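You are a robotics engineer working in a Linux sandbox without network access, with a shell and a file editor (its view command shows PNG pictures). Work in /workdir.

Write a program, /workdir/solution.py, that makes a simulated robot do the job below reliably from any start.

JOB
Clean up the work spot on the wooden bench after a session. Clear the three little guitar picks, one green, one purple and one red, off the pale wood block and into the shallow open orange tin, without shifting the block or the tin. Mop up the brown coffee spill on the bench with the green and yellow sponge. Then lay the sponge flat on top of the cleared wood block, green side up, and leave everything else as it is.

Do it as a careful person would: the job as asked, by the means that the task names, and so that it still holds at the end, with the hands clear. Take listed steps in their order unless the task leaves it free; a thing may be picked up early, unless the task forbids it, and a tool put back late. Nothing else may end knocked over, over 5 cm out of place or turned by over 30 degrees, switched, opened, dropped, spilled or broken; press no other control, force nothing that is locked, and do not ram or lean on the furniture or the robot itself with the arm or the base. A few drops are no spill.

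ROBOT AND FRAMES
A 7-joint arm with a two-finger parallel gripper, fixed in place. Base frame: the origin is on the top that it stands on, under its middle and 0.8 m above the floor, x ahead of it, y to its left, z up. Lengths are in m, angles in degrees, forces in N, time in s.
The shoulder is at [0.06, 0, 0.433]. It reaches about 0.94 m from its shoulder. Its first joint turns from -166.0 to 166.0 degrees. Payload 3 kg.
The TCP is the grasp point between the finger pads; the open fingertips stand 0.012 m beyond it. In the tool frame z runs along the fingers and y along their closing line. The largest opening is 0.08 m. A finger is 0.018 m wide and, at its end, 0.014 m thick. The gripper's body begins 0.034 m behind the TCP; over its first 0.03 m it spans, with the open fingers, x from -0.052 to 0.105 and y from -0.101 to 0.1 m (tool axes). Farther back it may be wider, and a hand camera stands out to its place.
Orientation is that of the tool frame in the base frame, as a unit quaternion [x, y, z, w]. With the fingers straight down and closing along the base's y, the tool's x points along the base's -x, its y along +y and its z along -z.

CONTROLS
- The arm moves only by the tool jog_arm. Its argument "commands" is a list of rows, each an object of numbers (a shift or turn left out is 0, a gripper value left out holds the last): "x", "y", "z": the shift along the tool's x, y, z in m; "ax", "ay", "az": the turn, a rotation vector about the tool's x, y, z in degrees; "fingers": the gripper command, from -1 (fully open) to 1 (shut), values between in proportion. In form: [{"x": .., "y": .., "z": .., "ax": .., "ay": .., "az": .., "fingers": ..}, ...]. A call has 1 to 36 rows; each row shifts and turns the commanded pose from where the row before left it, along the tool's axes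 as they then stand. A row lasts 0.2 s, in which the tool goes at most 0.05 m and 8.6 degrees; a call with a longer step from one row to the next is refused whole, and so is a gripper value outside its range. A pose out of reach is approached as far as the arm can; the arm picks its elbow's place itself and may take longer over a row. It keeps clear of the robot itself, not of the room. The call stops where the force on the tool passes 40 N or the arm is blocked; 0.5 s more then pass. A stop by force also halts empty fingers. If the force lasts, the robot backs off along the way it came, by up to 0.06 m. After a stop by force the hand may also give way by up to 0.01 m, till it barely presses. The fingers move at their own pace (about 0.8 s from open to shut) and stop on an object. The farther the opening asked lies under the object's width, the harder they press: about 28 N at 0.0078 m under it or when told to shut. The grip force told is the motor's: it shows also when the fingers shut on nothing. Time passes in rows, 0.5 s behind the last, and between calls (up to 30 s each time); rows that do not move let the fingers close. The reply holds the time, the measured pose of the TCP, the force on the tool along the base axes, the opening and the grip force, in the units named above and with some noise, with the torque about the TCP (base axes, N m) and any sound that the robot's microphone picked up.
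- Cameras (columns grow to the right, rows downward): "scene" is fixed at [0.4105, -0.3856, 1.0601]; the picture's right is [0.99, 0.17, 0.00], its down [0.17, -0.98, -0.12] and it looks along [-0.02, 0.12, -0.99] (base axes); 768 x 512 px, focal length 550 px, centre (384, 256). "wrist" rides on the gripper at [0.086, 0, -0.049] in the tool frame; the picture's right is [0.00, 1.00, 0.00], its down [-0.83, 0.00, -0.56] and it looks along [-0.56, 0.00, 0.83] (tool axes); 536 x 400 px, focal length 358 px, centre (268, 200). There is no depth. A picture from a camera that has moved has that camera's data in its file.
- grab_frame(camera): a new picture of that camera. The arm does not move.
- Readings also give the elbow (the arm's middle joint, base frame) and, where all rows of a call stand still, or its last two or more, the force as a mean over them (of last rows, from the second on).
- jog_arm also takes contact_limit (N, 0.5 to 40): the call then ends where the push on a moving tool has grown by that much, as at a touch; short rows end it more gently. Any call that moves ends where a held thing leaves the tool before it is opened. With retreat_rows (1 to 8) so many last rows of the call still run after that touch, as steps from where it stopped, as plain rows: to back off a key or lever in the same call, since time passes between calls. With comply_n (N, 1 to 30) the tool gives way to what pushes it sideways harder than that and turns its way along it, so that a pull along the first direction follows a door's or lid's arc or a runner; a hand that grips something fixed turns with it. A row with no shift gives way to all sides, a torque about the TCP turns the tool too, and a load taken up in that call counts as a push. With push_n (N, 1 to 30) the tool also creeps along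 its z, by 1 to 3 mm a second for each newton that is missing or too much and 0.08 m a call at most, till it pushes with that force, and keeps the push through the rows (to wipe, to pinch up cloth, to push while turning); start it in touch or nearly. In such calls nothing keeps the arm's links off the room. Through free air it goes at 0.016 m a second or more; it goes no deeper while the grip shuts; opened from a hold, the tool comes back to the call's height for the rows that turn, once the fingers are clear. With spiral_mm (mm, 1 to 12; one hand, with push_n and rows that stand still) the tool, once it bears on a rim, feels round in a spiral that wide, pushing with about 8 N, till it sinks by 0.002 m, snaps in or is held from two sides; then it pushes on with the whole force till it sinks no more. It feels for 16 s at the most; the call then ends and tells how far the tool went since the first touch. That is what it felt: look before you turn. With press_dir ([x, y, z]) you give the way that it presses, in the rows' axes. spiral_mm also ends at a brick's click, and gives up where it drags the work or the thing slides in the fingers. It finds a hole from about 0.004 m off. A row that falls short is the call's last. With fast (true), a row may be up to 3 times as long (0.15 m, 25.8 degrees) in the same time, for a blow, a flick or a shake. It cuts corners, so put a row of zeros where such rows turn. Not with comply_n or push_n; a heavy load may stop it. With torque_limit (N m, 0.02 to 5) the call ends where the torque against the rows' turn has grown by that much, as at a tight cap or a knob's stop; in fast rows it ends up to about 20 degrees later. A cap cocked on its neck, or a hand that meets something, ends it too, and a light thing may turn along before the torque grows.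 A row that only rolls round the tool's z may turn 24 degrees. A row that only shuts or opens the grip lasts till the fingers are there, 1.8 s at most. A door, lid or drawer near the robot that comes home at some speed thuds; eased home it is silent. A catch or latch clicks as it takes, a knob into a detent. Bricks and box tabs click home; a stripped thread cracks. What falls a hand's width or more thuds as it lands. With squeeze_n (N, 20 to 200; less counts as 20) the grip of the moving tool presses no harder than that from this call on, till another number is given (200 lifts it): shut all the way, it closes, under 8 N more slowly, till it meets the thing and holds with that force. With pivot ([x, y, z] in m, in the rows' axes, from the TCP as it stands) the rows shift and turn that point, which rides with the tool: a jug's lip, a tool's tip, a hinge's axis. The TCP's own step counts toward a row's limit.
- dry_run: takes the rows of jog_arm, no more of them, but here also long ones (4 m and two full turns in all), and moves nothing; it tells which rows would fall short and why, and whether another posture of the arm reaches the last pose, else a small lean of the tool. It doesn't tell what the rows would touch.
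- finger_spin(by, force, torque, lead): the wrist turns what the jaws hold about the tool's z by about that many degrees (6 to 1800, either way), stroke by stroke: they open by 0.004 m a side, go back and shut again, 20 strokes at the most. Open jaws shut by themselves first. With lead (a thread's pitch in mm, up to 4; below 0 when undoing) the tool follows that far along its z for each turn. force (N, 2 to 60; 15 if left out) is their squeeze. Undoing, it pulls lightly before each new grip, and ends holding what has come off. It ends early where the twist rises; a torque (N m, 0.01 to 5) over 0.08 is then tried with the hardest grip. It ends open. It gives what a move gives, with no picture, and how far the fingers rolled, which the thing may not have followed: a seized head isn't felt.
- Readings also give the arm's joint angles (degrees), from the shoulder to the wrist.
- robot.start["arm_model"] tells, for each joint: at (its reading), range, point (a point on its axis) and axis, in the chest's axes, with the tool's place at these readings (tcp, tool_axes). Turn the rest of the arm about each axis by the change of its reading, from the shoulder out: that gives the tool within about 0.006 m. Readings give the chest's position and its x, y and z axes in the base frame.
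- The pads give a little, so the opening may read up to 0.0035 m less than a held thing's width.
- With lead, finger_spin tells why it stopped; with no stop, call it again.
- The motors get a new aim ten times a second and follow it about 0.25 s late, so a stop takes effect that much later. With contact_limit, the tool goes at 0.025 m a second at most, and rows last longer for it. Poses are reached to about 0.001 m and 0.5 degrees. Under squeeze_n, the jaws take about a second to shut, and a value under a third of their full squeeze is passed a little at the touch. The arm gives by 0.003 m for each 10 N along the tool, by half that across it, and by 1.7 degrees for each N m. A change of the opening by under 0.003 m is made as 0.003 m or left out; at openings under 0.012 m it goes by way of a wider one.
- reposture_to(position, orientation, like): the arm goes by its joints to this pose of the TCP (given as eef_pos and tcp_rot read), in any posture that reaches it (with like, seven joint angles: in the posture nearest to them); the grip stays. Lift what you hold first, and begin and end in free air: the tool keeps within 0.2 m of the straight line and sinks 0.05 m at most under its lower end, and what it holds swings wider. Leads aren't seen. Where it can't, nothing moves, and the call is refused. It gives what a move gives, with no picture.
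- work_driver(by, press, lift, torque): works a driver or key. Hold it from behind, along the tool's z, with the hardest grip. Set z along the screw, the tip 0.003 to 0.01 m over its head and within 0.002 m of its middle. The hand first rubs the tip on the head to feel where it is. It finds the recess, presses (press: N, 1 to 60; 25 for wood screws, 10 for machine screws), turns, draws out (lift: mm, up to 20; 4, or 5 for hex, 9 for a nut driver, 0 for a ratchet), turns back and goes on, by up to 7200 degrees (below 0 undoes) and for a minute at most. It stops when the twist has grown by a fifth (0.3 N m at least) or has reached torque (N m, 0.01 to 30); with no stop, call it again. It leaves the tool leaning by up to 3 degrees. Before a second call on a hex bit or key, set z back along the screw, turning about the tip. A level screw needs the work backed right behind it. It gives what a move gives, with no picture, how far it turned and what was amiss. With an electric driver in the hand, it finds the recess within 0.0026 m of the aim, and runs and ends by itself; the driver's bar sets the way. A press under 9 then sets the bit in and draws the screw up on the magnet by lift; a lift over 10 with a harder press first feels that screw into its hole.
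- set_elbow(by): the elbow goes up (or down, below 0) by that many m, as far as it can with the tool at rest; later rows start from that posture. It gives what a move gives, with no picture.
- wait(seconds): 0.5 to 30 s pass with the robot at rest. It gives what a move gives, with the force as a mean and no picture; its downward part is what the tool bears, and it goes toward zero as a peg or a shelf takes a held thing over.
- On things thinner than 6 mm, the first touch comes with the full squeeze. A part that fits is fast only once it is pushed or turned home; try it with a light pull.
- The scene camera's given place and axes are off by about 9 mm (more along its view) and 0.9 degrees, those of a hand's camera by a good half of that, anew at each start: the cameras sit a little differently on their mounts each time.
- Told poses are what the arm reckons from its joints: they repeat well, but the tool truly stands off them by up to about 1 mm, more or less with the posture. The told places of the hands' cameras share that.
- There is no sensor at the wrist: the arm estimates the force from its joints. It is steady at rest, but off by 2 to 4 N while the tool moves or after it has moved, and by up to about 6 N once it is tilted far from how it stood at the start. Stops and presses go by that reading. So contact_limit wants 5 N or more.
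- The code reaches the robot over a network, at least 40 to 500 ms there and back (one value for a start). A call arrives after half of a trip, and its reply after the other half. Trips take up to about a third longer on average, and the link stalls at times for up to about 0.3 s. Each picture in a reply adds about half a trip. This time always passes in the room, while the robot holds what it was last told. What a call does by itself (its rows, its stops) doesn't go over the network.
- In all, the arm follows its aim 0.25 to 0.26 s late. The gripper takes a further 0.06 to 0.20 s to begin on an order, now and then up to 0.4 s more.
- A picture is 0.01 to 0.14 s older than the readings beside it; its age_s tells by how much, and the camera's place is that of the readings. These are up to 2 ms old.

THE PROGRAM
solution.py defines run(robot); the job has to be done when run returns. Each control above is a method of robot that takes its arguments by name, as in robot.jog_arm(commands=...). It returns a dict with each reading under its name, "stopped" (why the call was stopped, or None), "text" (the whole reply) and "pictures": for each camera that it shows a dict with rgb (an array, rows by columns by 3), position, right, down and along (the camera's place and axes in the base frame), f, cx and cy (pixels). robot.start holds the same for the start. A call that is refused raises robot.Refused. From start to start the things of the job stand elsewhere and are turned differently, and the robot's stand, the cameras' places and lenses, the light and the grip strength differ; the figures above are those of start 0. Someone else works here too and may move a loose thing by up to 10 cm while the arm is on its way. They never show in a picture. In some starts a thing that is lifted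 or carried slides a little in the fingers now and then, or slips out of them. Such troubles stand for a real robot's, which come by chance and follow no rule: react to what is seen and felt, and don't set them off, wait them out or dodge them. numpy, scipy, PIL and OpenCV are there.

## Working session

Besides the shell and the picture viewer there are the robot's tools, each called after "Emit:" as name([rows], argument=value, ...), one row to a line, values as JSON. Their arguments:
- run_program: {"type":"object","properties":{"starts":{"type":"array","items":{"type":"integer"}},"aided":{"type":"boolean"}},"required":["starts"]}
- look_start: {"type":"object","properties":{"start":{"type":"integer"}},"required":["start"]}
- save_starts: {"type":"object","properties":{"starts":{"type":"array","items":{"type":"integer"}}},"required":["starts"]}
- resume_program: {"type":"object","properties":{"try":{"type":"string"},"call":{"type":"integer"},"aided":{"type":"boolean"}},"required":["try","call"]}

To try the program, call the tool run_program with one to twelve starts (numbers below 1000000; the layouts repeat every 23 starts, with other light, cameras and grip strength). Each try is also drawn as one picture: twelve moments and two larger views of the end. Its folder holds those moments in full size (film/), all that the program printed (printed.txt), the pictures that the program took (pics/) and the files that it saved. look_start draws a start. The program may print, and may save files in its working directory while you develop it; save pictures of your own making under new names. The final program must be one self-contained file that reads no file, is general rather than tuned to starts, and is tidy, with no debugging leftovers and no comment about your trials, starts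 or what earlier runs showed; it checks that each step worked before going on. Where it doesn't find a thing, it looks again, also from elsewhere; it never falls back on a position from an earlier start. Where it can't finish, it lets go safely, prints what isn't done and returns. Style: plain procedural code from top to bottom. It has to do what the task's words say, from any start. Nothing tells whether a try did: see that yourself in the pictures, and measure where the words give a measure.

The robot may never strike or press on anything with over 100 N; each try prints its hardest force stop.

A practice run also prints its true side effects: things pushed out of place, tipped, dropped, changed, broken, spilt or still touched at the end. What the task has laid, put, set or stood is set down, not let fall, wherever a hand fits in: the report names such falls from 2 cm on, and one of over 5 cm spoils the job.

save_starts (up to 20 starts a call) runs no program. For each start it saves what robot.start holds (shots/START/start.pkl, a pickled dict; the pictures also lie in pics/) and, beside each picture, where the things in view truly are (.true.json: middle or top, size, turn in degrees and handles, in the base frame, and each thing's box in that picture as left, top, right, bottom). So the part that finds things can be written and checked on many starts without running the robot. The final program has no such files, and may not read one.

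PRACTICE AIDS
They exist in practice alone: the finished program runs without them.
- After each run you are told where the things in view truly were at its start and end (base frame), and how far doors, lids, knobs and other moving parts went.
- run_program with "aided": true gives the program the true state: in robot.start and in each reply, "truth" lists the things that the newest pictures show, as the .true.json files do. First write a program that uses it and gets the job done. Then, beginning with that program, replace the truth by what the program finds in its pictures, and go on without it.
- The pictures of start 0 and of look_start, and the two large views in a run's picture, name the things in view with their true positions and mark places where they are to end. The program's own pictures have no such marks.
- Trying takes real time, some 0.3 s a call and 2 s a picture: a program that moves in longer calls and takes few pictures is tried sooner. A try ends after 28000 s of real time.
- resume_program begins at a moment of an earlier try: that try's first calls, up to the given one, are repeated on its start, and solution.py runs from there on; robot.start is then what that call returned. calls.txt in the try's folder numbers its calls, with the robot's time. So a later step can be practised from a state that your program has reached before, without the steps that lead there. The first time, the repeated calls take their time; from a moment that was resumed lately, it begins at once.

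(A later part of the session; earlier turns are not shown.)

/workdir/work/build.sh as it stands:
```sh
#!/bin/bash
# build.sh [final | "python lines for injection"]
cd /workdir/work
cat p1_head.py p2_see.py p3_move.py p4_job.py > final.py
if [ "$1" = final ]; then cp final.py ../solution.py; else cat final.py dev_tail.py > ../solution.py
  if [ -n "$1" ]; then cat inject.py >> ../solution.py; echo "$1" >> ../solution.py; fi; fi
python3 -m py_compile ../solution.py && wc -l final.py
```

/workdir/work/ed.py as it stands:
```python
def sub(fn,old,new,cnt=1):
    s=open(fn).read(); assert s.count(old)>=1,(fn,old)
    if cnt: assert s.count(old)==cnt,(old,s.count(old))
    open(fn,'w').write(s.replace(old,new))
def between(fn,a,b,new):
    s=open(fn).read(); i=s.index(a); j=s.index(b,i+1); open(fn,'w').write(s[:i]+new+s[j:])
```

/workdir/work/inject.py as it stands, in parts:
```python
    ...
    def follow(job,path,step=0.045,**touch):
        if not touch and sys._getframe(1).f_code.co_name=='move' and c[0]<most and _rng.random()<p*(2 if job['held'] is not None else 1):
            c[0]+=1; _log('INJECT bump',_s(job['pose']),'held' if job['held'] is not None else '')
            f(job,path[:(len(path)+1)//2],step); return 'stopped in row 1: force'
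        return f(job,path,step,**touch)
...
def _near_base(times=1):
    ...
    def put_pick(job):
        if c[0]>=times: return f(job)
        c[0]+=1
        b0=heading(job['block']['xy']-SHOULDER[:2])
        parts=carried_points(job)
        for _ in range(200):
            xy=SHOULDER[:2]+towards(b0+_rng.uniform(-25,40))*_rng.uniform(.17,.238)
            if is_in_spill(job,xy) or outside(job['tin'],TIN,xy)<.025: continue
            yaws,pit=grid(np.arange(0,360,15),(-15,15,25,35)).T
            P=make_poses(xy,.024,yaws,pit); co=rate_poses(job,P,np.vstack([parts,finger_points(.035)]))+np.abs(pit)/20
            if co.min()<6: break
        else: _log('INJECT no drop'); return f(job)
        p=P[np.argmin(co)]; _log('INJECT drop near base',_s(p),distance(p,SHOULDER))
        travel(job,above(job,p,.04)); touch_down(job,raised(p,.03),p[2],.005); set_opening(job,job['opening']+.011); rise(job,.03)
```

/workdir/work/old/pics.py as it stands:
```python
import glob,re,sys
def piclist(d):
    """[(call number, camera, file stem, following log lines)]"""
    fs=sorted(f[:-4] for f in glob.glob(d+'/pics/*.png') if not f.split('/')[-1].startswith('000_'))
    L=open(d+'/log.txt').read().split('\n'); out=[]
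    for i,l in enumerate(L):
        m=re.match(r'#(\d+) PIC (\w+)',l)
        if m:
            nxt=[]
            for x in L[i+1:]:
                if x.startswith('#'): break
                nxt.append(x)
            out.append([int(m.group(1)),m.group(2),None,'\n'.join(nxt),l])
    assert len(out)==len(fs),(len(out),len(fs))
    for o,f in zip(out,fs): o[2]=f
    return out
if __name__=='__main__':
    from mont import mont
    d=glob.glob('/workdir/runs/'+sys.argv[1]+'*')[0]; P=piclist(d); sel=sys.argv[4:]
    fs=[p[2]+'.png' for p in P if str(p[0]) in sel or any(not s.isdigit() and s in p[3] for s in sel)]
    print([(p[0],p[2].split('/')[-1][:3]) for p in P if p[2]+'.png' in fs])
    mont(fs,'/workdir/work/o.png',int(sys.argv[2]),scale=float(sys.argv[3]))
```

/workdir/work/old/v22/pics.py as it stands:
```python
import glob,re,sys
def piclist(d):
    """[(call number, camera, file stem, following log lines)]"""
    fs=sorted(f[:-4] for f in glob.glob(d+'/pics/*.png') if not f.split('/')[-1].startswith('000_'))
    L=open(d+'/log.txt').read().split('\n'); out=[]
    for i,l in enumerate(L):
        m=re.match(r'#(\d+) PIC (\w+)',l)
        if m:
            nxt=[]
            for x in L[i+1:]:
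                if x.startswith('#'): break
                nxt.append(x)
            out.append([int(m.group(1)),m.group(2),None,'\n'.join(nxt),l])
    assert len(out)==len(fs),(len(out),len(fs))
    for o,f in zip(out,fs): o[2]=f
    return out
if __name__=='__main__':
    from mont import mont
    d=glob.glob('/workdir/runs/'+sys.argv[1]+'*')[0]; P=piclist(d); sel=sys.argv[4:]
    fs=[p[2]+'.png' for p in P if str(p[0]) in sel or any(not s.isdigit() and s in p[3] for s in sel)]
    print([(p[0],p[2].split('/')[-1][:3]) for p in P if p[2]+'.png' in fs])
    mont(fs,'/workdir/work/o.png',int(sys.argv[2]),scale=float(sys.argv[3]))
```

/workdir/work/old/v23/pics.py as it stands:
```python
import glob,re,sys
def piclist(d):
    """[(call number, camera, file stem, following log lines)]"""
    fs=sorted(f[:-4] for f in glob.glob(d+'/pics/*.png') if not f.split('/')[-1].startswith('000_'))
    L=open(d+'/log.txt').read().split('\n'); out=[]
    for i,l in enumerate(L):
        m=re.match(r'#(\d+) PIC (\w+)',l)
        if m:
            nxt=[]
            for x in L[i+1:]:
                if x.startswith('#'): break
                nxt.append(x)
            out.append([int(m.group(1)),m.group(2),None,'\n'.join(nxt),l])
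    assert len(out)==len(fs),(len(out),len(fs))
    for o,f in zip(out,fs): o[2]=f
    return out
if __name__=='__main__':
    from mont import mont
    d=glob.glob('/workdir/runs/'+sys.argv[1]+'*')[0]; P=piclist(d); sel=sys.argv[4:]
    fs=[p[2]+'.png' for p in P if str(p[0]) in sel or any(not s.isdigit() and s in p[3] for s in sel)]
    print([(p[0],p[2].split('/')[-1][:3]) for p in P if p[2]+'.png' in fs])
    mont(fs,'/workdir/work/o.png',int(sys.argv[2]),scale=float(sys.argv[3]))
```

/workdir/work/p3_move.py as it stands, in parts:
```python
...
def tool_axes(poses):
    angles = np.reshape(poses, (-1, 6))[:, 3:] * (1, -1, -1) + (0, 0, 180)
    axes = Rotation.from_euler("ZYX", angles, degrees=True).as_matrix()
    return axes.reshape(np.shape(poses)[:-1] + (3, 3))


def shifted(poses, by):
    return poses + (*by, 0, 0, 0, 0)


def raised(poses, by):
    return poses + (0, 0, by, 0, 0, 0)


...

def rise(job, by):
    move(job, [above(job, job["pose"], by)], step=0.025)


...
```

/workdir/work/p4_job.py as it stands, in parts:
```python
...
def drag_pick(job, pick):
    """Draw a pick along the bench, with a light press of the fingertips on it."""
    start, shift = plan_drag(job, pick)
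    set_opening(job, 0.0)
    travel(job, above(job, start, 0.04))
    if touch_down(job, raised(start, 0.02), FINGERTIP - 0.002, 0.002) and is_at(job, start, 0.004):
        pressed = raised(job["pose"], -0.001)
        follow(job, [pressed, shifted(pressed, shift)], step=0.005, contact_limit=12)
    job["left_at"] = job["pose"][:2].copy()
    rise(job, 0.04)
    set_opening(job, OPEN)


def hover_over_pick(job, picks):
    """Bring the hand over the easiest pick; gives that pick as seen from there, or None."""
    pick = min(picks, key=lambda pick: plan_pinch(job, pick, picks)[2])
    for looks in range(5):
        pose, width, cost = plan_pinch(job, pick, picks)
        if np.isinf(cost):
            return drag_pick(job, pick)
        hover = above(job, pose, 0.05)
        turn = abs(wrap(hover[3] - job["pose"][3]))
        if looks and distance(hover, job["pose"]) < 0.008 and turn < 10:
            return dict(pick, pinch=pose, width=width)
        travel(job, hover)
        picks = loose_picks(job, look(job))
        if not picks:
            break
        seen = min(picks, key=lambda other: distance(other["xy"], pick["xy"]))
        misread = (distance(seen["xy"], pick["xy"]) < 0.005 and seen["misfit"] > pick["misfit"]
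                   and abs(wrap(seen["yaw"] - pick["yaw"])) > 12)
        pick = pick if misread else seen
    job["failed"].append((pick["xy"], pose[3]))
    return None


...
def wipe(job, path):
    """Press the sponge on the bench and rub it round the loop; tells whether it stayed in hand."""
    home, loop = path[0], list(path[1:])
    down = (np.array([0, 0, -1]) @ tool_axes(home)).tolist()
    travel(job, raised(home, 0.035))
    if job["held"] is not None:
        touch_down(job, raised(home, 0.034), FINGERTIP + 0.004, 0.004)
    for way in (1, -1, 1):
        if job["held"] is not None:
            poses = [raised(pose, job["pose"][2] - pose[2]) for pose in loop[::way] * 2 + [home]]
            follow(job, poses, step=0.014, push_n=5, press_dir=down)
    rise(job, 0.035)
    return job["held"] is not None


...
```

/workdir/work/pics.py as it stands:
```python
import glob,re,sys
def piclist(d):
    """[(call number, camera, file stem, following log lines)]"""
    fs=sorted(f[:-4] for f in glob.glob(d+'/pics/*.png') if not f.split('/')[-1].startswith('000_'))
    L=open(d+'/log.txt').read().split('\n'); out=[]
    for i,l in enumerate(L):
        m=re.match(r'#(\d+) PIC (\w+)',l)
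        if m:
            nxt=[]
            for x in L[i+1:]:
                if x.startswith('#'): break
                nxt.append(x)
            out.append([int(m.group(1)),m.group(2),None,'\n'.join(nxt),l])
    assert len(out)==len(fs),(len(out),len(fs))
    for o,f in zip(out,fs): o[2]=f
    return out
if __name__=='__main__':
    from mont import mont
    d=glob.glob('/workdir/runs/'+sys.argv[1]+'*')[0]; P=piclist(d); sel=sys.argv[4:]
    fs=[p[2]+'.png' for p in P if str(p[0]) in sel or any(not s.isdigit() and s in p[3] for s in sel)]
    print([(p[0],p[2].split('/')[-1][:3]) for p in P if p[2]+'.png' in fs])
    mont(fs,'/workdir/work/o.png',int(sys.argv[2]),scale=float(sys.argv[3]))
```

```bash
cd /workdir/work; python3 pics.py 045_start271 4 0.7 251 $(grep -A30 ">> tin_shows_all_picks" ../runs/045_start271/log.txt | grep PIC | sed 's/#\([0-9]*\).*/\1/' | sed -n 2,4p); cp o.png o1.png; sed -n 750,1037p ../runs/045_start239/log.txt | grep -v "^#.*repo\|^#.*jog_.* g 0\.[0-9] q.*\]   $" | cut -c1-170 | head -90
```

```text
[(251, '290'), (262, '302'), (268, '309'), (274, '315')]
#544 jog_ 13  cont t729.5 [0.3074, 0.0148, 0.0124] y13 p0 F [0.3, -0.5, -0.4] op 0.0311 g 0.1 q [4, 46, -1, 164, -1, -31, -188] stopped in row 11: the force on the tool c
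#545 jog_ 1  t730.5 [0.3074, 0.0148, 0.0124] y13 p0 F [0.2, -0.4, -0.1] op 0.0234 g 12.6 q [4, 46, -1, 164, -1, -31, -188]   ['mean force: [0.22, -0.38, 0.01]']
#546 jog_ 2  t731.5 [0.3071, 0.0146, 0.0428] y13 p0 F [0.0, 0.4, -1.1] op 0.0234 g 12.7 q [5, 39, -2, 169, -2, -28, -188]   
  = take_pick  -> None (0.0s)
>> put_pick
  = plan_release  -> [0.3517,0.2358,0.0183,339.1,0.0,0.0] (0.5s)
  = plan_entry  -> [0.3307,0.1388,0.06,339.1,0.0,0.0] (0.0s)
#547 jog_ 1  t732.9 [0.307, 0.0148, 0.0592] y13 p-0 F [1.4, -0.1, -0.1] op 0.0234 g 12.6 q [4, 34, -2, 171, -3, -24, -188]   
  = put_pick  -> None (0.7s)
#551 jog_ 1  t738.3 [0.3309, 0.1395, 0.0602] y-21 p0 F [1.3, -3.3, 0.0] op 0.0801 g 0.0 q [27, 32, 1, 163, 3, -15, -134]   ['mean force: [1.28, -3.3, 0.04]']
#555 PIC wrist []
  = loose_picks  -> [] (0.8s)
>> tin_shows_all_picks
#560 PIC wrist []
  = see_tin  -> {xy:[0.3462,0.2416],yaw:39.7,z:0,cut:False,misfit:0.7205} (0.0s)
#570 PIC wrist []
#576 PIC wrist []
#582 PIC wrist []
  = tin_shows_all_picks  -> False (1.0s)
>> search_picks
>> find_block
#586 PIC wrist []
#593 PIC wrist []
  = fit_block  -> {xy:[0.5576,0.0795],yaw:0,z:0,score:12.12} (2.4s)
  = find_block  -> True (2.9s)
#600 PIC wrist []
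  = loose_picks  -> [{yaw:107.6,z:0,misfit:1.147,colour:purple,on_wood:True,xy:[0.3038,0.1103]}] (0.4s)
#607 PIC wrist []
  = loose_picks  -> [] (0.6s)
#613 PIC wrist []
  = loose_picks  -> [] (0.2s)
#616 PIC wrist []
  = loose_picks  -> [] (0.3s)
#620 PIC wrist []
  = loose_picks  -> [{yaw:27.36,z:0,misfit:1.315,colour:purple,on_wood:True,xy:[0.3113,0.1092]},{yaw:263.6,z:0,misfit:1.531,colour:green,on_wood:True,xy:[0.2138,0.3716]}]
#623 PIC wrist []
  = loose_picks  -> [{yaw:24.07,z:0,misfit:0.8163,colour:purple,on_wood:True,xy:[0.3057,0.1118]}] (0.5s)
#627 PIC wrist []
  = loose_picks  -> [] (0.7s)
#630 PIC wrist []
  = loose_picks  -> [{yaw:41.13,z:0,misfit:1.569,colour:green,on_wood:True,xy:[0.1686,0.5228]}] (0.5s)
#639 PIC wrist []
  = loose_picks  -> [{yaw:-9.009,z:0,misfit:1.104,colour:purple,on_wood:True,xy:[0.3023,0.1081]}] (0.5s)
#642 PIC wrist []
  = loose_picks  -> [] (0.5s)
#648 PIC wrist []
  = loose_picks  -> [{yaw:105,z:0,misfit:1.206,colour:purple,on_wood:True,xy:[0.3036,0.1055]},{yaw:29.4,z:0,misfit:1.45,colour:green,on_wood:True,xy:[0.3225,0.1142]}] (0.
#659 PIC wrist []
  = loose_picks  -> [{yaw:250.7,z:0,misfit:1.045,colour:purple,on_wood:True,xy:[0.3032,0.1085]},{yaw:33.74,z:0,misfit:1.331,colour:purple,on_wood:True,xy:[0.3174,0.1284]}
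#662 PIC wrist []
  = loose_picks  -> [] (0.3s)
#668 PIC wrist []
  = loose_picks  -> [{yaw:18.29,z:0,misfit:1.033,colour:purple,on_wood:True,xy:[0.0072,0.1377]},{yaw:264.1,z:0,misfit:1.358,colour:green,on_wood:True,xy:[0.318,0.1161]}] 
REFUSED reposture_to it found no way there; nothing moved
#675 PIC wrist []
  = loose_picks  -> [] (0.5s)
  = see_upright_picks  -> [] (1.0s)
  = find_upright_pick  -> None (1.0s)
#676 PIC scene []
  = loose_picks  -> [{yaw:0.8992,z:0,misfit:0.6508,colour:green,on_wood:True,xy:[0.2566,0.4371]},{yaw:207.3,z:0,misfit:1.01,colour:red,on_wood:True,xy:[0.7563,0.088]},{ya
#685 PIC wrist []
  = loose_picks  -> [] (0.4s)
#693 PIC wrist []
  = loose_picks  -> [] (0.3s)
#705 PIC scene []
  = loose_picks  -> [{yaw:0.5165,z:0,misfit:0.6848,colour:green,on_wood:True,xy:[0.2566,0.4372]},{yaw:77.9,z:0,misfit:1.048,colour:red,on_wood:True,xy:[0.7561,0.0877]},{y
#713 PIC wrist []
  = loose_picks  -> [] (0.3s)
#721 PIC wrist []
  = loose_picks  -> [] (0.5s)
#732 PIC scene []
  = loose_picks  -> [{yaw:132.7,z:0,misfit:0.6711,colour:green,on_wood:True,xy:[0.257,0.4404]},{yaw:77.98,z:0,misfit:0.9807,colour:red,on_wood:True,xy:[0.7561,0.0877]},{y
#736 PIC wrist []
  = loose_picks  -> [{yaw:322.4,z:0,misfit:1.209,colour:purple,on_wood:True,xy:[0.7236,0.6551]},{yaw:119.3,z:0,misfit:1.459,colour:green,on_wood:True,xy:[0.2641,0.3994]}]
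#742 PIC wrist []
  = loose_picks  -> [{yaw:107.7,z:0,misfit:1.158,colour:purple,on_wood:True,xy:[0.3033,0.1098]}] (0.3s)
#747 PIC wrist []
  = loose_picks  -> [] (0.3s)
#754 PIC wrist []
  = loose_picks  -> [] (0.2s)
#764 PIC wrist []
  = loose_picks  -> [] (0.3s)
#770 PIC wrist []
  = loose_picks  -> [{yaw:28.8,z:0,misfit:1.182,colour:purple,on_wood:True,xy:[0.3133,0.1078]},{yaw:209,z:0,misfit:1.472,colour:green,on_wood:True,xy:[0.21,0.0968]}] (0.5
#776 PIC wrist []
  = loose_picks  -> [{yaw:229.4,z:0,misfit:1.231,colour:purple,on_wood:True,xy:[0.3033,0.1064]},{yaw:212,z:0,misfit:1.557,colour:purple,on_wood:True,xy:[0.2495,-0.2083]}]
  = search_picks  -> [] (24.2s)
  = clear_picks  -> False (102.6s)
>> mop_spill
#781 PIC wrist []
```

View /workdir/work/o1.png

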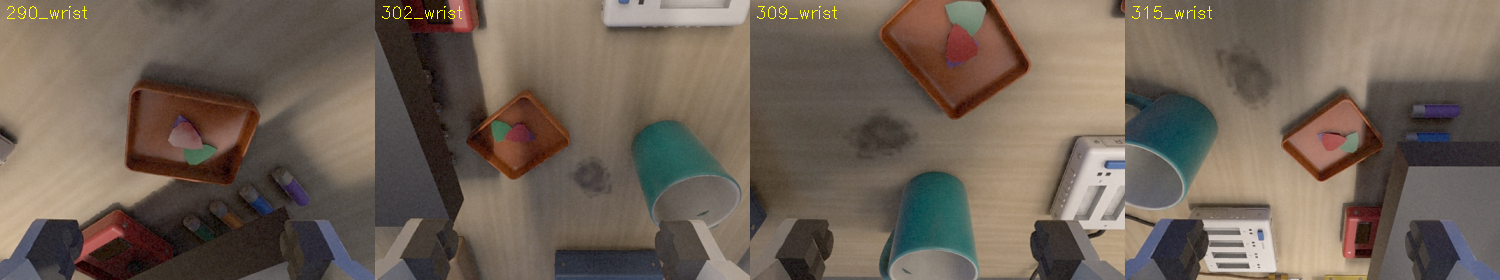

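```bash
cd /workdir/work; python3 pics.py 045_start239 3 1.0 600 607 623 627 639 642
```

```text
[(600, '653'), (607, '660'), (623, '677'), (627, '681'), (639, '693'), (642, '696')]
```

View /workdir/work/o.png

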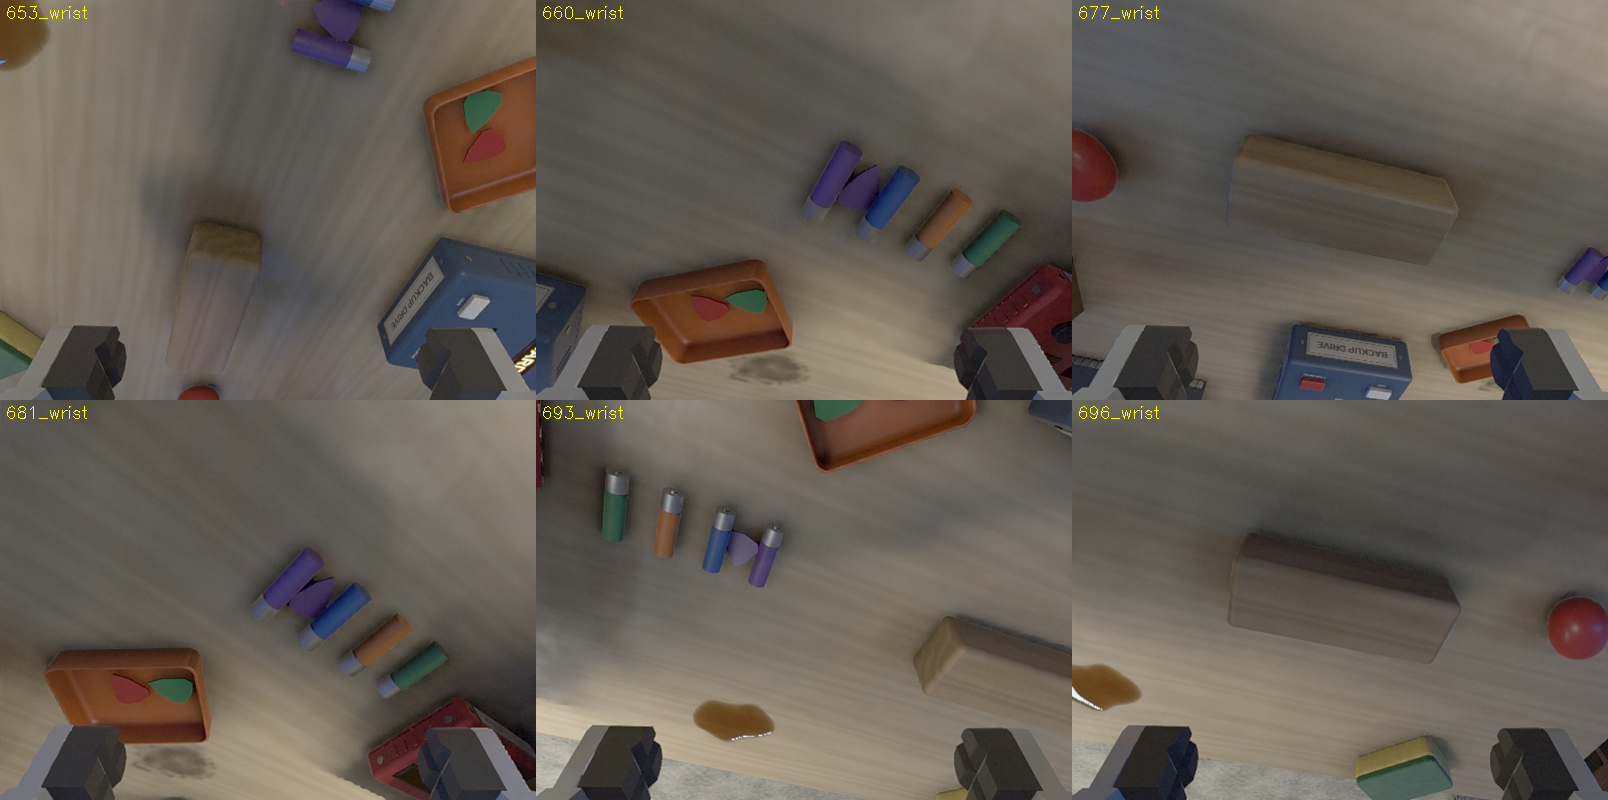

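```bash
cd /workdir/work; python3 - <<'E'
from ed import *
sub('p4_job.py','''        pressed = raised(job["pose"], -0.001)
        follow(job, [pressed, shifted(pressed, shift)], step=0.005, contact_limit=12)
''','''        rub(job, [shifted(start, shift)], 0.005)
''')
sub('p4_job.py','''    down = (np.array([0, 0, -1]) @ tool_axes(home)).tolist()
''','')
sub('p4_job.py','''            poses = [raised(pose, job["pose"][2] - pose[2]) for pose in loop[::way] * 2 + [home]]
            follow(job, poses, step=0.014, push_n=5, press_dir=down)
''','''            rub(job, loop[::way] * 2 + [home], 0.014)
''')
sub('p3_move.py','''def rise(job, by):
''','''def rub(job, path, step):
    """Go along the path at the present height, with a light press on what is underneath."""
    down = (np.array([0, 0, -1]) @ tool_axes(job["pose"])).tolist()
    level = [raised(pose, job["pose"][2] - pose[2]) for pose in path]
    follow(job, level, step, push_n=5, press_dir=down)


def rise(job, by):
''')
sub('p4_job.py','"""Draw a pick along the bench, with a light press of the fingertips on it."""','"""Draw a pick along the bench, with the fingertips resting on it."""')
sub('p4_job.py','''        if np.isinf(cost):
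            return drag_pick(job, pick)
''','''        if np.isinf(cost):
            drag_pick(job, pick)
            return None
''')
sub('inject.py','_rng.uniform(.17,.238)','_rng.uniform(.19,.238)')
sub('inject.py','_rng.uniform(-25,40)','_rng.uniform(-40,40)')
E
./build.sh "DROPS=dict(pick=0,sponge=0); _near_base(1)"
```

```text
1775 final.py
```

Emit:
run_program(starts=[240,241,242,243])

```text
start 240: the program ran to its end; ended at 314 s after 211 calls; force stops 0; side effects: none; picture: runs/046_start240/film.png
truly, at the start (base frame, m): guitar pick middle [0.375, 0.12, 0.046], turned -135.0 degrees; orange pick tin middle [0.402, 0.304, 0.01], turned -51.0 degrees; guitar pick middle [0.34, 0.085, 0.046], turned -135.0 degrees; guitar pick middle [0.314, 0.079, 0.046], turned 167.0 degrees; sponge middle [0.222, 0.197, 0.016]; wood block middle [0.341, 0.083, 0.023], turned -135.0 degrees; backup drive copy key middle [0.436, -0.033, 0.053], slid to -0.0 (shut 0.0, open 0.002); rechargeable cell middle [0.53, 0.229, 0.006], turned -135.0 degrees; mug middle [0.679, 0.042, 0.048], turned -95.0 degrees; backup drive middle [0.453, -0.099, 0.025], turned -135.0 degrees; rechargeable cell middle [0.555, 0.255, 0.006], turned -135.0 degrees; rechargeable cell middle [0.581, 0.28, 0.006], turned -135.0 degrees; rechargeable cell middle [0.606, 0.306, 0.006], turned -135.0 degrees; cell charger refresh key middle [0.747, 0.229, 0.033], slid to -0.0 (shut 0.0, open 0.002); egg shaker middle [0.221, -0.065, 0.02], turned -105.0 degrees; cell tester test key middle [0.677, 0.344, 0.031], slid to -0.0 (shut 0.0, open 0.002)
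truly, at the end (base frame, m): guitar pick middle [0.411, 0.3, 0.005], turned -119.0 degrees; orange pick tin middle [0.402, 0.304, 0.01], turned -50.0 degrees; guitar pick middle [0.39, 0.301, 0.006], turned 16.0 degrees; guitar pick middle [0.384, 0.286, 0.006], turned 107.0 degrees; sponge middle [0.344, 0.086, 0.061]; wood block middle [0.341, 0.084, 0.023], turned -135.0 degrees; backup drive middle [0.453, -0.099, 0.025], turned -135.0 degrees; egg shaker middle [0.221, -0.065, 0.02], turned -105.0 degrees; rechargeable cell middle [0.53, 0.229, 0.006], turned -135.0 degrees; metronome tempo weight middle [0.231, -0.203, 0.14], slid to 0.04 (shut 0.0, open 0.075); rechargeable cell middle [0.555, 0.255, 0.006], turned -135.0 degrees; metronome pendulum middle [0.235, -0.206, 0.047], turned to -0.0 degrees (shut -32.0, open 32.0); metronome middle [0.258, -0.229, 0.11], turned -135.0 degrees; mug middle [0.679, 0.042, 0.048], turned -95.0 degrees; rechargeable cell middle [0.581, 0.28, 0.006], turned -135.0 degrees; rechargeable cell middle [0.606, 0.306, 0.006], turned -135.0 degrees
truly, parts that move: backup drive copy key slides from 0 (shut) to 2 (open) mm: -0 at the start, -0 to -0 on the way, -0 at the end; cell charger refresh key slides from 0 (shut) to 2 (open) mm: -0 at the start, -0 to -0 on the way, -0 at the end; cell tester test key slides from 0 (shut) to 2 (open) mm: -0 at the start, -0 to -0 on the way, -0 at the end; backup drive erase key slides from 0 (shut) to 2 (open) mm: -0 at the start, -0 to -0 on the way, -0 at the end; metronome release switch turns from -7 (shut) to 7 (open) degrees: -7 at the start, -7 to -7 on the way, -7 at the end; metronome tempo weight slides from 0 (shut) to 75 (open) mm: 40 at the start, 40 to 40 on the way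, 40 at the end; metronome pendulum turns from -32 (shut) to 32 (open) degrees: -0 at the start, -0 to -0 on the way, -0 at the end
All done.
t 313.8 cpu 42

start 241: the program ran to its end; ended at 488 s after 335 calls; force stops 0; side effects: none; picture: runs/046_start241/film.png
truly, at the start (base frame, m): guitar pick middle [0.136, 0.351, 0.046], turned -9.0 degrees; orange pick tin middle [0.245, 0.286, 0.01], turned 175.0 degrees; guitar pick middle [0.184, 0.382, 0.046], turned 45.0 degrees; guitar pick middle [0.223, 0.396, 0.046], turned 131.0 degrees; sponge middle [0.442, 0.49, 0.016]; wood block middle [0.183, 0.383, 0.023], turned 45.0 degrees; egg shaker middle [0.303, 0.532, 0.02], turned 75.0 degrees
truly, at the end (base frame, m): guitar pick middle [0.243, 0.31, 0.006], turned -27.0 degrees; orange pick tin middle [0.245, 0.286, 0.01], turned 175.0 degrees; guitar pick middle [0.235, 0.292, 0.005], turned 64.0 degrees; guitar pick middle [0.261, 0.281, 0.005], turned 121.0 degrees; sponge middle [0.181, 0.382, 0.061]; wood block middle [0.182, 0.383, 0.023], turned 45.0 degrees; backup drive copy key middle [0.094, 0.493, 0.053], slid to -0.0 (shut 0.0, open 0.002); backup drive erase key middle [0.144, 0.542, 0.053], slid to -0.0 (shut 0.0, open 0.002); backup drive middle [0.078, 0.559, 0.025], turned 45.0 degrees; egg shaker middle [0.303, 0.532, 0.02], turned 75.0 degrees; rechargeable cell middle [-0.007, 0.237, 0.006], turned 45.0 degrees; rechargeable cell middle [-0.032, 0.212, 0.006], turned 45.0 degrees; rechargeable cell middle [-0.058, 0.186, 0.006], turned 45.0 degrees; mug middle [-0.148, 0.417, 0.048], turned 85.0 degrees; metronome release switch middle [0.31, 0.651, 0.036], turned to -7.0 degrees (shut -7.0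, open 7.0); metronome pendulum middle [0.289, 0.673, 0.047], turned to -0.0 degrees (shut -32.0, open 32.0)
truly, parts that move: backup drive copy key slides from 0 (shut) to 2 (open) mm: -0 at the start, -0 to -0 on the way, -0 at the end; backup drive erase key slides from 0 (shut) to 2 (open) mm: -0 at the start, -0 to -0 on the way, -0 at the end; metronome release switch turns from -7 (shut) to 7 (open) degrees: -7 at the start, -7 to -7 on the way, -7 at the end; cell charger refresh key slides from 0 (shut) to 2 (open) mm: -0 at the start, -0 to -0 on the way, -0 at the end; metronome pendulum turns from -32 (shut) to 32 (open) degrees: -0 at the start, -0 to -0 on the way, -0 at the end
All done.
t 488.0 cpu 58

start 242: the program ran to its end; ended at 210 s after 148 calls; force stops 1, the hardest at 40 N; side effects: none; picture: runs/046_start242/film.png
truly, at the start (base frame, m): guitar pick middle [0.217, -0.374, 0.046], turned 43.0 degrees; orange pick tin middle [0.399, -0.45, 0.01], turned 128.0 degrees; guitar pick middle [0.177, -0.358, 0.046], turned 135.0 degrees; guitar pick middle [0.135, -0.334, 0.046], turned -52.0 degrees; sponge middle [0.244, -0.127, 0.016]; wood block middle [0.175, -0.359, 0.023], turned 135.0 degrees; mug middle [0.042, -0.679, 0.048], turned 175.0 degrees; backup drive copy key middle [-0.033, -0.436, 0.053], slid to -0.0 (shut 0.0, open 0.002); rechargeable cell middle [0.321, -0.548, 0.006], turned 135.0 degrees; cell charger refresh key middle [0.229, -0.747, 0.033], slid to -0.0 (shut 0.0, open 0.002); rechargeable cell middle [0.347, -0.574, 0.006], turned 135.0 degrees; rechargeable cell middle [0.372, -0.599, 0.006], turned 135.0 degrees; backup drive erase key middle [-0.083, -0.387, 0.053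], slid to -0.0 (shut 0.0, open 0.002); backup drive middle [-0.099, -0.453, 0.025], turned 135.0 degrees; rechargeable cell middle [0.398, -0.625, 0.006], turned 135.0 degrees; cell charger middle [0.226, -0.806, 0.015], turned 135.0 degrees
truly, at the end (base frame, m): guitar pick middle [0.4, -0.436, 0.005], turned 60.0 degrees; orange pick tin middle [0.399, -0.45, 0.01], turned 128.0 degrees; guitar pick middle [0.381, -0.459, 0.005], turned 152.0 degrees; guitar pick middle [0.141, -0.142, 0.001], turned -131.0 degrees; sponge middle [0.244, -0.127, 0.016]; wood block middle [0.178, -0.364, 0.023], turned 135.0 degrees; egg shaker middle [0.027, -0.239, 0.02], turned 165.0 degrees; rechargeable cell middle [0.321, -0.548, 0.006], turned 135.0 degrees; rechargeable cell middle [0.347, -0.574, 0.006], turned 135.0 degrees; backup drive middle [-0.099, -0.453, 0.025], turned 135.0 degrees; rechargeable cell middle [0.372, -0.599, 0.006], turned 135.0 degrees; metronome pendulum middle [-0.115, -0.253, 0.047], turned to -0.0 degrees (shut -32.0, open 32.0); metronome middle [-0.138, -0.276, 0.11], turned 135.0 degrees; mug middle [0.042, -0.679, 0.048], turned 175.0 degrees; rechargeable cell middle [0.398, -0.625, 0.006], turned 135.0 degrees; cell charger refresh key middle [0.229, -0.747, 0.033], slid to -0.0 (shut 0.0, open 0.002)
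truly, parts that move: backup drive copy key slides from 0 (shut) to 2 (open) mm: -0 at the start, -0 to -0 on the way, -0 at the end; cell charger refresh key slides from 0 (shut) to 2 (open) mm: -0 at the start, -0 to -0 on the way, -0 at the end; backup drive erase key slides from 0 (shut) to 2 (open) mm: -0 at the start, -0 to -0 on the way, -0 at the end; metronome tempo weight slides from 0 (shut) to 75 (open) mm: 40 at the start, 40 to 40 on the way, 40 at the end; metronome pendulum turns from -32 (shut) to 32 (open) degrees: -0 at the start, -0 to -0 on the way, -0 at the end; metronome release switch turns from -7 (shut) to 7 (open) degrees: -7 at the start, -7 to -7 on the way, -7 at the end; cell tester test key slides from 0 (shut) to 2 (open) mm: -0 at the start, -0 to -0 on the way, -0 at the end
Stopped, as the fingers can't get at a pick.
Not done, or not seen to be: putting all picks into the tin; mopping up the spill; laying the sponge on the block.
t 209.7 cpu 29

start 243: the program ran to its end; ended at 342 s after 234 calls; force stops 0; side effects: none; picture: runs/046_start243/film.png
truly, at the start (base frame, m): guitar pick middle [0.39, 0.128, 0.046], turned 0.0 degrees; orange pick tin middle [0.286, 0.252, 0.01], turned -179.0 degrees; guitar pick middle [0.44, 0.128, 0.046], turned 0.0 degrees; guitar pick middle [0.49, 0.115, 0.046], turned -91.0 degrees; sponge middle [0.546, -0.077, 0.016]; wood block middle [0.44, 0.13, 0.023], turned 0.0 degrees; egg shaker middle [0.63, 0.15, 0.02], turned 30.0 degrees; metronome tempo weight middle [0.72, 0.255, 0.14], slid to 0.04 (shut 0.0, open 0.075); metronome release switch middle [0.72, 0.229, 0.036], turned to -7.0 degrees (shut -7.0, open 7.0); metronome pendulum middle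 [0.72, 0.26, 0.047], turned to -0.0 degrees (shut -32.0, open 32.0); metronome middle [0.72, 0.293, 0.11], turned 0.0 degrees; backup drive copy key middle [0.415, 0.332, 0.053], slid to -0.0 (shut 0.0, open 0.002); backup drive middle [0.45, 0.39, 0.025], turned 0.0 degrees; metronome winding key middle [0.793, 0.312, 0.04], turned to 0.0 degrees (shut 0.0, open 360.0); rechargeable cell middle [0.203, 0.16, 0.006], turned 0.0 degrees; rechargeable cell middle [0.167, 0.16, 0.006], turned 0.0 degrees
truly, at the end (base frame, m): guitar pick middle [0.275, 0.256, 0.005], turned 68.0 degrees; orange pick tin middle [0.286, 0.252, 0.01], turned -179.0 degrees; guitar pick middle [0.298, 0.262, 0.006], turned -111.0 degrees; guitar pick middle [0.297, 0.243, 0.005], turned -66.0 degrees; sponge middle [0.441, 0.131, 0.061]; wood block middle [0.442, 0.131, 0.023], turned 0.0 degrees; backup drive copy key middle [0.415, 0.332, 0.053], slid to -0.0 (shut 0.0, open 0.002); backup drive erase key middle [0.485, 0.332, 0.053], slid to -0.0 (shut 0.0, open 0.002); egg shaker middle [0.63, 0.15, 0.02], turned 30.0 degrees; rechargeable cell middle [0.203, 0.16, 0.006], turned 0.0 degrees; backup drive middle [0.45, 0.39, 0.025], turned 0.0 degrees; rechargeable cell middle [0.167, 0.16, 0.006], turned 0.0 degrees; metronome tempo weight middle [0.72, 0.255, 0.14], slid to 0.04 (shut 0.0, open 0.075); rechargeable cell middle [0.131, 0.16, 0.006], turned 0.0 degrees; metronome release switch middle [0.72, 0.229, 0.036], turned to -7.0 degrees (shut -7.0, open 7.0); metronome pendulum middle [0.72, 0.26, 0.047], turned to -0.0 degrees (shut -32.0, open 32.0)
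truly, parts that move: metronome tempo weight slides from 0 (shut) to 75 (open) mm: 40 at the start, 40 to 40 on the way, 40 at the end; metronome release switch turns from -7 (shut) to 7 (open) degrees: -7 at the start, -7 to -7 on the way, -7 at the end; metronome pendulum turns from -32 (shut) to 32 (open) degrees: -0 at the start, -0 to -0 on the way, -0 at the end; backup drive copy key slides from 0 (shut) to 2 (open) mm: -0 at the start, -0 to -0 on the way, -0 at the end; metronome winding key turns from 0 (shut) to 360 (open) degrees: 0 at the start, 0 to 0 on the way, 0 at the end; backup drive erase key slides from 0 (shut) to 2 (open) mm: -0 at the start, -0 to -0 on the way, -0 at the end; cell charger refresh key slides from 0 (shut) to 2 (open) mm: -0 at the start, -0 to -0 on the way, -0 at the end
All done.
t 341.9 cpu 44
```

```bash
cd /workdir/work; python3 summ.py 046; for r in 240 241 242 243; do echo == $r; grep -n "INJECT\|plan_drag\|search_picks  ->\|limit at 40\| push pres" ../runs/046_start$r/log.txt | cut -c1-190; done; grep -A14 ">> drag_pick" ../runs/046_start241/log.txt | grep -v repo | cut -c1-190 | head -40; grep -B8 -A8 "limit at 40" ../runs/046_start242/log.txt | cut -c1-200; grep "fit_block" ../runs/046_start242/log.txt
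```

```text
046_start240 (10.6) h P !no-drop@65 h P h P SHIFT G G shift@164 W c.84/.84 c.84/.84 B (12.3) D wz0.021
046_start241 (13.0) h P !drop-near@63 h P h P h REF@125 SHORT@127 REF@129 COUNT SEARCH B (13.2) h COUNT SEARCH B (13.1) h P G W c.71/.71 c.79/.79 c.94/.94 c.00/.00 B (13.0) D wz0.015
046_start242 (12.2) h P !drop-near@65 h P h P h h wz0.014
046_start243 (14.5) h P !drop-near@64 h P h P h h P notin@176 G W c.69/.69 c.96/.96 c.00/.00 B (13.4) D wz0.015
== 240
96:INJECT no drop
265:#172 jog_ 36  push pres t251.8 [0.2413, 0.3178, 0.0212] y210 p-0 F [-4.7, 0.4, 4.3] op 0.035 g 9.6 q [60, 40, 0, 150, 1, -11, 29]   
266:#173 jog_ 1  push pres t252.6 [0.2482, 0.3194, 0.0213] y210 p-0 F [-4.1, -1.8, 3.6] op 0.035 g 9.5 q [60, 40, 0, 150, 0, -10, 29]   
267:#174 jog_ 36  push pres t260.5 [0.2524, 0.3187, 0.0214] y210 p0 F [-3.1, -2.8, 4.9] op 0.035 g 10.0 q [59, 40, 0, 149, 2, -10, 27]   
268:#175 jog_ 36  push pres t268.4 [0.2423, 0.3191, 0.0212] y210 p-0 F [-3.7, -0.3, 5.1] op 0.035 g 9.3 q [60, 40, 1, 150, 3, -11, 27]   
269:#176 jog_ 1  push pres t269.2 [0.2511, 0.3201, 0.0213] y210 p-0 F [-3.4, -2.1, 6.2] op 0.035 g 9.8 q [59, 40, 1, 149, 3, -10, 27]   
== 241
94:INJECT drop near base [0.2066,0.1678,0.024,0.0,-15.0,0.0] 0.22278800292107637
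264:  = search_picks  -> [{yaw:66.29,z:0,misfit:0.2023,colour:green,on_wood:True,xy:[0.2035,0.1663]}] (5.2s)
269:  = plan_drag  -> [[0.2035,0.1663,0.0163,355.0,-12.0,0.0],[0.0433,0.025]] (3.1s)
275:#186 jog_ 11  push pres t271.5 [0.2466, 0.191, 0.0146] y-5 p-12 F [-2.0, 0.9, 4.0] op 0.0 g 28.9 q [22, 42, 19, 159, 24, -12, -161]   
344:  = search_picks  -> [{yaw:65.72,z:0,misfit:0.2139,colour:green,on_wood:True,xy:[0.2372,0.1846]}] (4.6s)
428:#291 jog_ 32  push pres t423.4 [0.2799, 0.1398, 0.0216] y0 p0 F [1.0, -1.2, 4.2] op 0.0355 g 9.3 q [36, 43, -4, 164, -6, -28, -142]   
429:#292 jog_ 32  push pres t430.4 [0.2796, 0.1403, 0.0217] y0 p-0 F [2.8, 1.1, 4.4] op 0.0355 g 9.4 q [37, 43, -6, 164, -9, -27, -139]   
430:#293 jog_ 32  push pres t437.5 [0.279, 0.139, 0.021] y-0 p-0 F [0.2, -0.9, 5.4] op 0.0355 g 8.8 q [39, 44, -8, 164, -12, -28, -136]   
== 242
96:INJECT drop near base [0.1746,-0.1914,0.024,300.0,-15.0,0.0] 0.2231075913800881
207:  = plan_drag  -> [[0.169,-0.1867,0.0163,290.0,-12.0,0.0],[0.0433,-0.025]] (2.7s)
212:#142 jog_ 11  push pres t202.3 [0.1739, -0.1907, 0.0136] y-70 p-12 F [0.6, -1.2, 0.3] op 0.0 g 0.0 q [-65, 42, 5, 164, 5, -14, -176] stopped in row 3: the force on the tool passed its li
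== 243
95:INJECT drop near base [0.2705,0.0615,0.024,0.0,-15.0,0.0] 0.2193023918440076
206:  = plan_drag  -> [[0.2666,0.0622,0.0163,0.0,-12.0,0.0],[0.0433,-0.025]] (3.2s)
211:#141 jog_ 10  push pres t194.9 [0.31, 0.0381, 0.0147] y0 p-12 F [-0.7, 1.6, 4.7] op 0.0 g 26.0 q [3, 40, 7, 160, 16, -8, -187]   
305:#200 jog_ 35  push pres t286.0 [0.2987, -0.0504, 0.0217] y270 p-12 F [-2.4, -0.3, 4.3] op 0.0357 g 8.7 q [-47, 46, 23, 165, 16, -22, -133]   
306:#201 jog_ 35  push pres t293.6 [0.302, -0.0514, 0.0211] y-90 p-12 F [1.5, -3.7, 4.4] op 0.0357 g 9.2 q [-45, 45, 21, 165, 11, -23, -129]   
307:#202 jog_ 35  push pres t301.2 [0.2979, -0.0501, 0.0209] y270 p-12 F [-3.3, 0.1, 4.5] op 0.0357 g 9.4 q [-43, 45, 18, 165, 6, -22, -124]   
>> drag_pick
  = plan_drag  -> [[0.2035,0.1663,0.0163,355.0,-12.0,0.0],[0.0433,0.025]] (3.1s)
#181 jog_ 1  t258.7 [0.2793, 0.2013, 0.1301] y-41 p0 F [-1.5, 0.1, 0.4] op 0.0 g 29.2 q [44, 12, -1, 171, 1, -3, -97]   ['mean force: [-1.23, 0.02, 0.43]']
#184 jog_ 3  t263.3 [0.204, 0.1657, 0.0567] y-5 p-12 F [-0.5, 0.3, 0.6] op 0.0 g 28.4 q [18, 35, 26, 170, 24, -15, -158]   
#185 jog_ 24  cont t268.7 [0.2028, 0.167, 0.0151] y-5 p-12 F [-0.9, 1.1, 1.0] op 0.0 g 28.6 q [19, 46, 23, 165, 24, -22, -161] stopped in row 23: the force on the tool changed by as much as 
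#186 jog_ 11  push pres t271.5 [0.2466, 0.191, 0.0146] y-5 p-12 F [-2.0, 0.9, 4.0] op 0.0 g 28.9 q [22, 42, 19, 159, 24, -12, -161]   
#187 jog_ 2  t272.6 [0.246, 0.1905, 0.0543] y-5 p-12 F [-0.2, 0.8, -1.2] op 0.0 g 28.5 q [21, 32, 21, 164, 24, -7, -159]   
#188 jog_ 1  t274.1 [0.2459, 0.1905, 0.054] y-5 p-12 F [-0.2, 0.9, -1.2] op 0.08 g 0.0 q [21, 32, 21, 164, 24, -6, -158]   ['mean force: [-0.21, 0.86, -1.26]']
  = drag_pick  -> None (3.3s)
  = hover_over_pick  -> None (3.7s)
#189 jog_ 3  t275.4 [0.257, 0.2012, 0.165] y-5 p-12 F [1.1, 1.2, -0.8] op 0.08 g 0.2 q [16, 0, 31, 170, 28, 19, -156]   
  = pinch red [[0.167,-0.1852,0.0123,234.7073,0.0,0.0],0.03,inf] skew 89
  = pinch red [[0.167,-0.1852,0.0123,234.7073,0.0,0.0],0.03,inf] skew 89
>> drag_pick
  = plan_drag  -> [[0.169,-0.1867,0.0163,290.0,-12.0,0.0],[0.0433,-0.025]] (2.7s)
#138 jog_ 1  t192.6 [0.1828, -0.3766, 0.1653] y-72 p0 F [0.9, -1.9, 1.0] op 0.0 g 32.7 q [-71, 11, -1, 156, 0, 13, -180]   ['mean force: [0.85, -1.94, 1.08]']
#139 repo 0  t194.0 [0.1967, -0.2327, 0.1655] y-70 p-12 F [1.0, -1.1, 1.0] op 0.0 g 33.0 q [-65, -1, 5, 171, 6, 21, -175]   
#140 jog_ 4  t195.4 [0.1685, -0.1864, 0.0563] y-70 p-12 F [0.6, -0.7, 0.8] op 0.0 g 32.7 q [-67, 30, 6, 170, 6, -8, -178]   
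#141 jog_ 24  cont t201.0 [0.1685, -0.1861, 0.0135] y-70 p-12 F [-0.1, -0.8, 1.2] op 0.0 g 32.2 q [-66, 42, 4, 165, 5, -15, -177] stopped in row 24: the force on the tool changed by as much as was ask
#142 jog_ 11  push pres t202.3 [0.1739, -0.1907, 0.0136] y-70 p-12 F [0.6, -1.2, 0.3] op 0.0 g 0.0 q [-65, 42, 5, 164, 5, -14, -176] stopped in row 3: the force on the tool passed its limit at 40 N (t
#143 jog_ 2  t203.3 [0.1737, -0.1898, 0.0532] y-70 p-12 F [0.7, -0.1, -0.3] op 0.0 g 0.1 q [-65, 31, 5, 170, 4, -9, -175]   
#144 jog_ 1  t204.8 [0.1738, -0.1899, 0.0532] y-70 p-12 F [0.7, -0.1, -0.3] op 0.08 g 0.0 q [-65, 31, 5, 170, 4, -9, -175]   ['mean force: [0.78, -0.18, -0.25]']
  = drag_pick  -> None (2.8s)
  = hover_over_pick  -> None (3.3s)
#145 jog_ 4  t206.4 [0.199, -0.2314, 0.1662] y-70 p-11 F [-0.1, -0.8, 0.3] op 0.08 g 0.1 q [-68, -1, 9, 171, 6, 22, -175]   
#146 repo 0  t207.6 [0.1784, -0.3778, 0.1651] y-83 p-0 F [0.1, 0.1, 0.1] op 0.08 g 0.0 q [-72, 11, 0, 156, 0, 13, -170]   
#147 PIC wrist []
  = loose_picks  -> [{yaw:230.9,z:0,misfit:0.4492,colour:red,on_wood:True,xy:[0.1405,-0.1393]}] (0.3s)
  = fit_block  -> {xy:[0.1765,-0.3582],yaw:-44,z:0,score:12.16} (8.2s)
```

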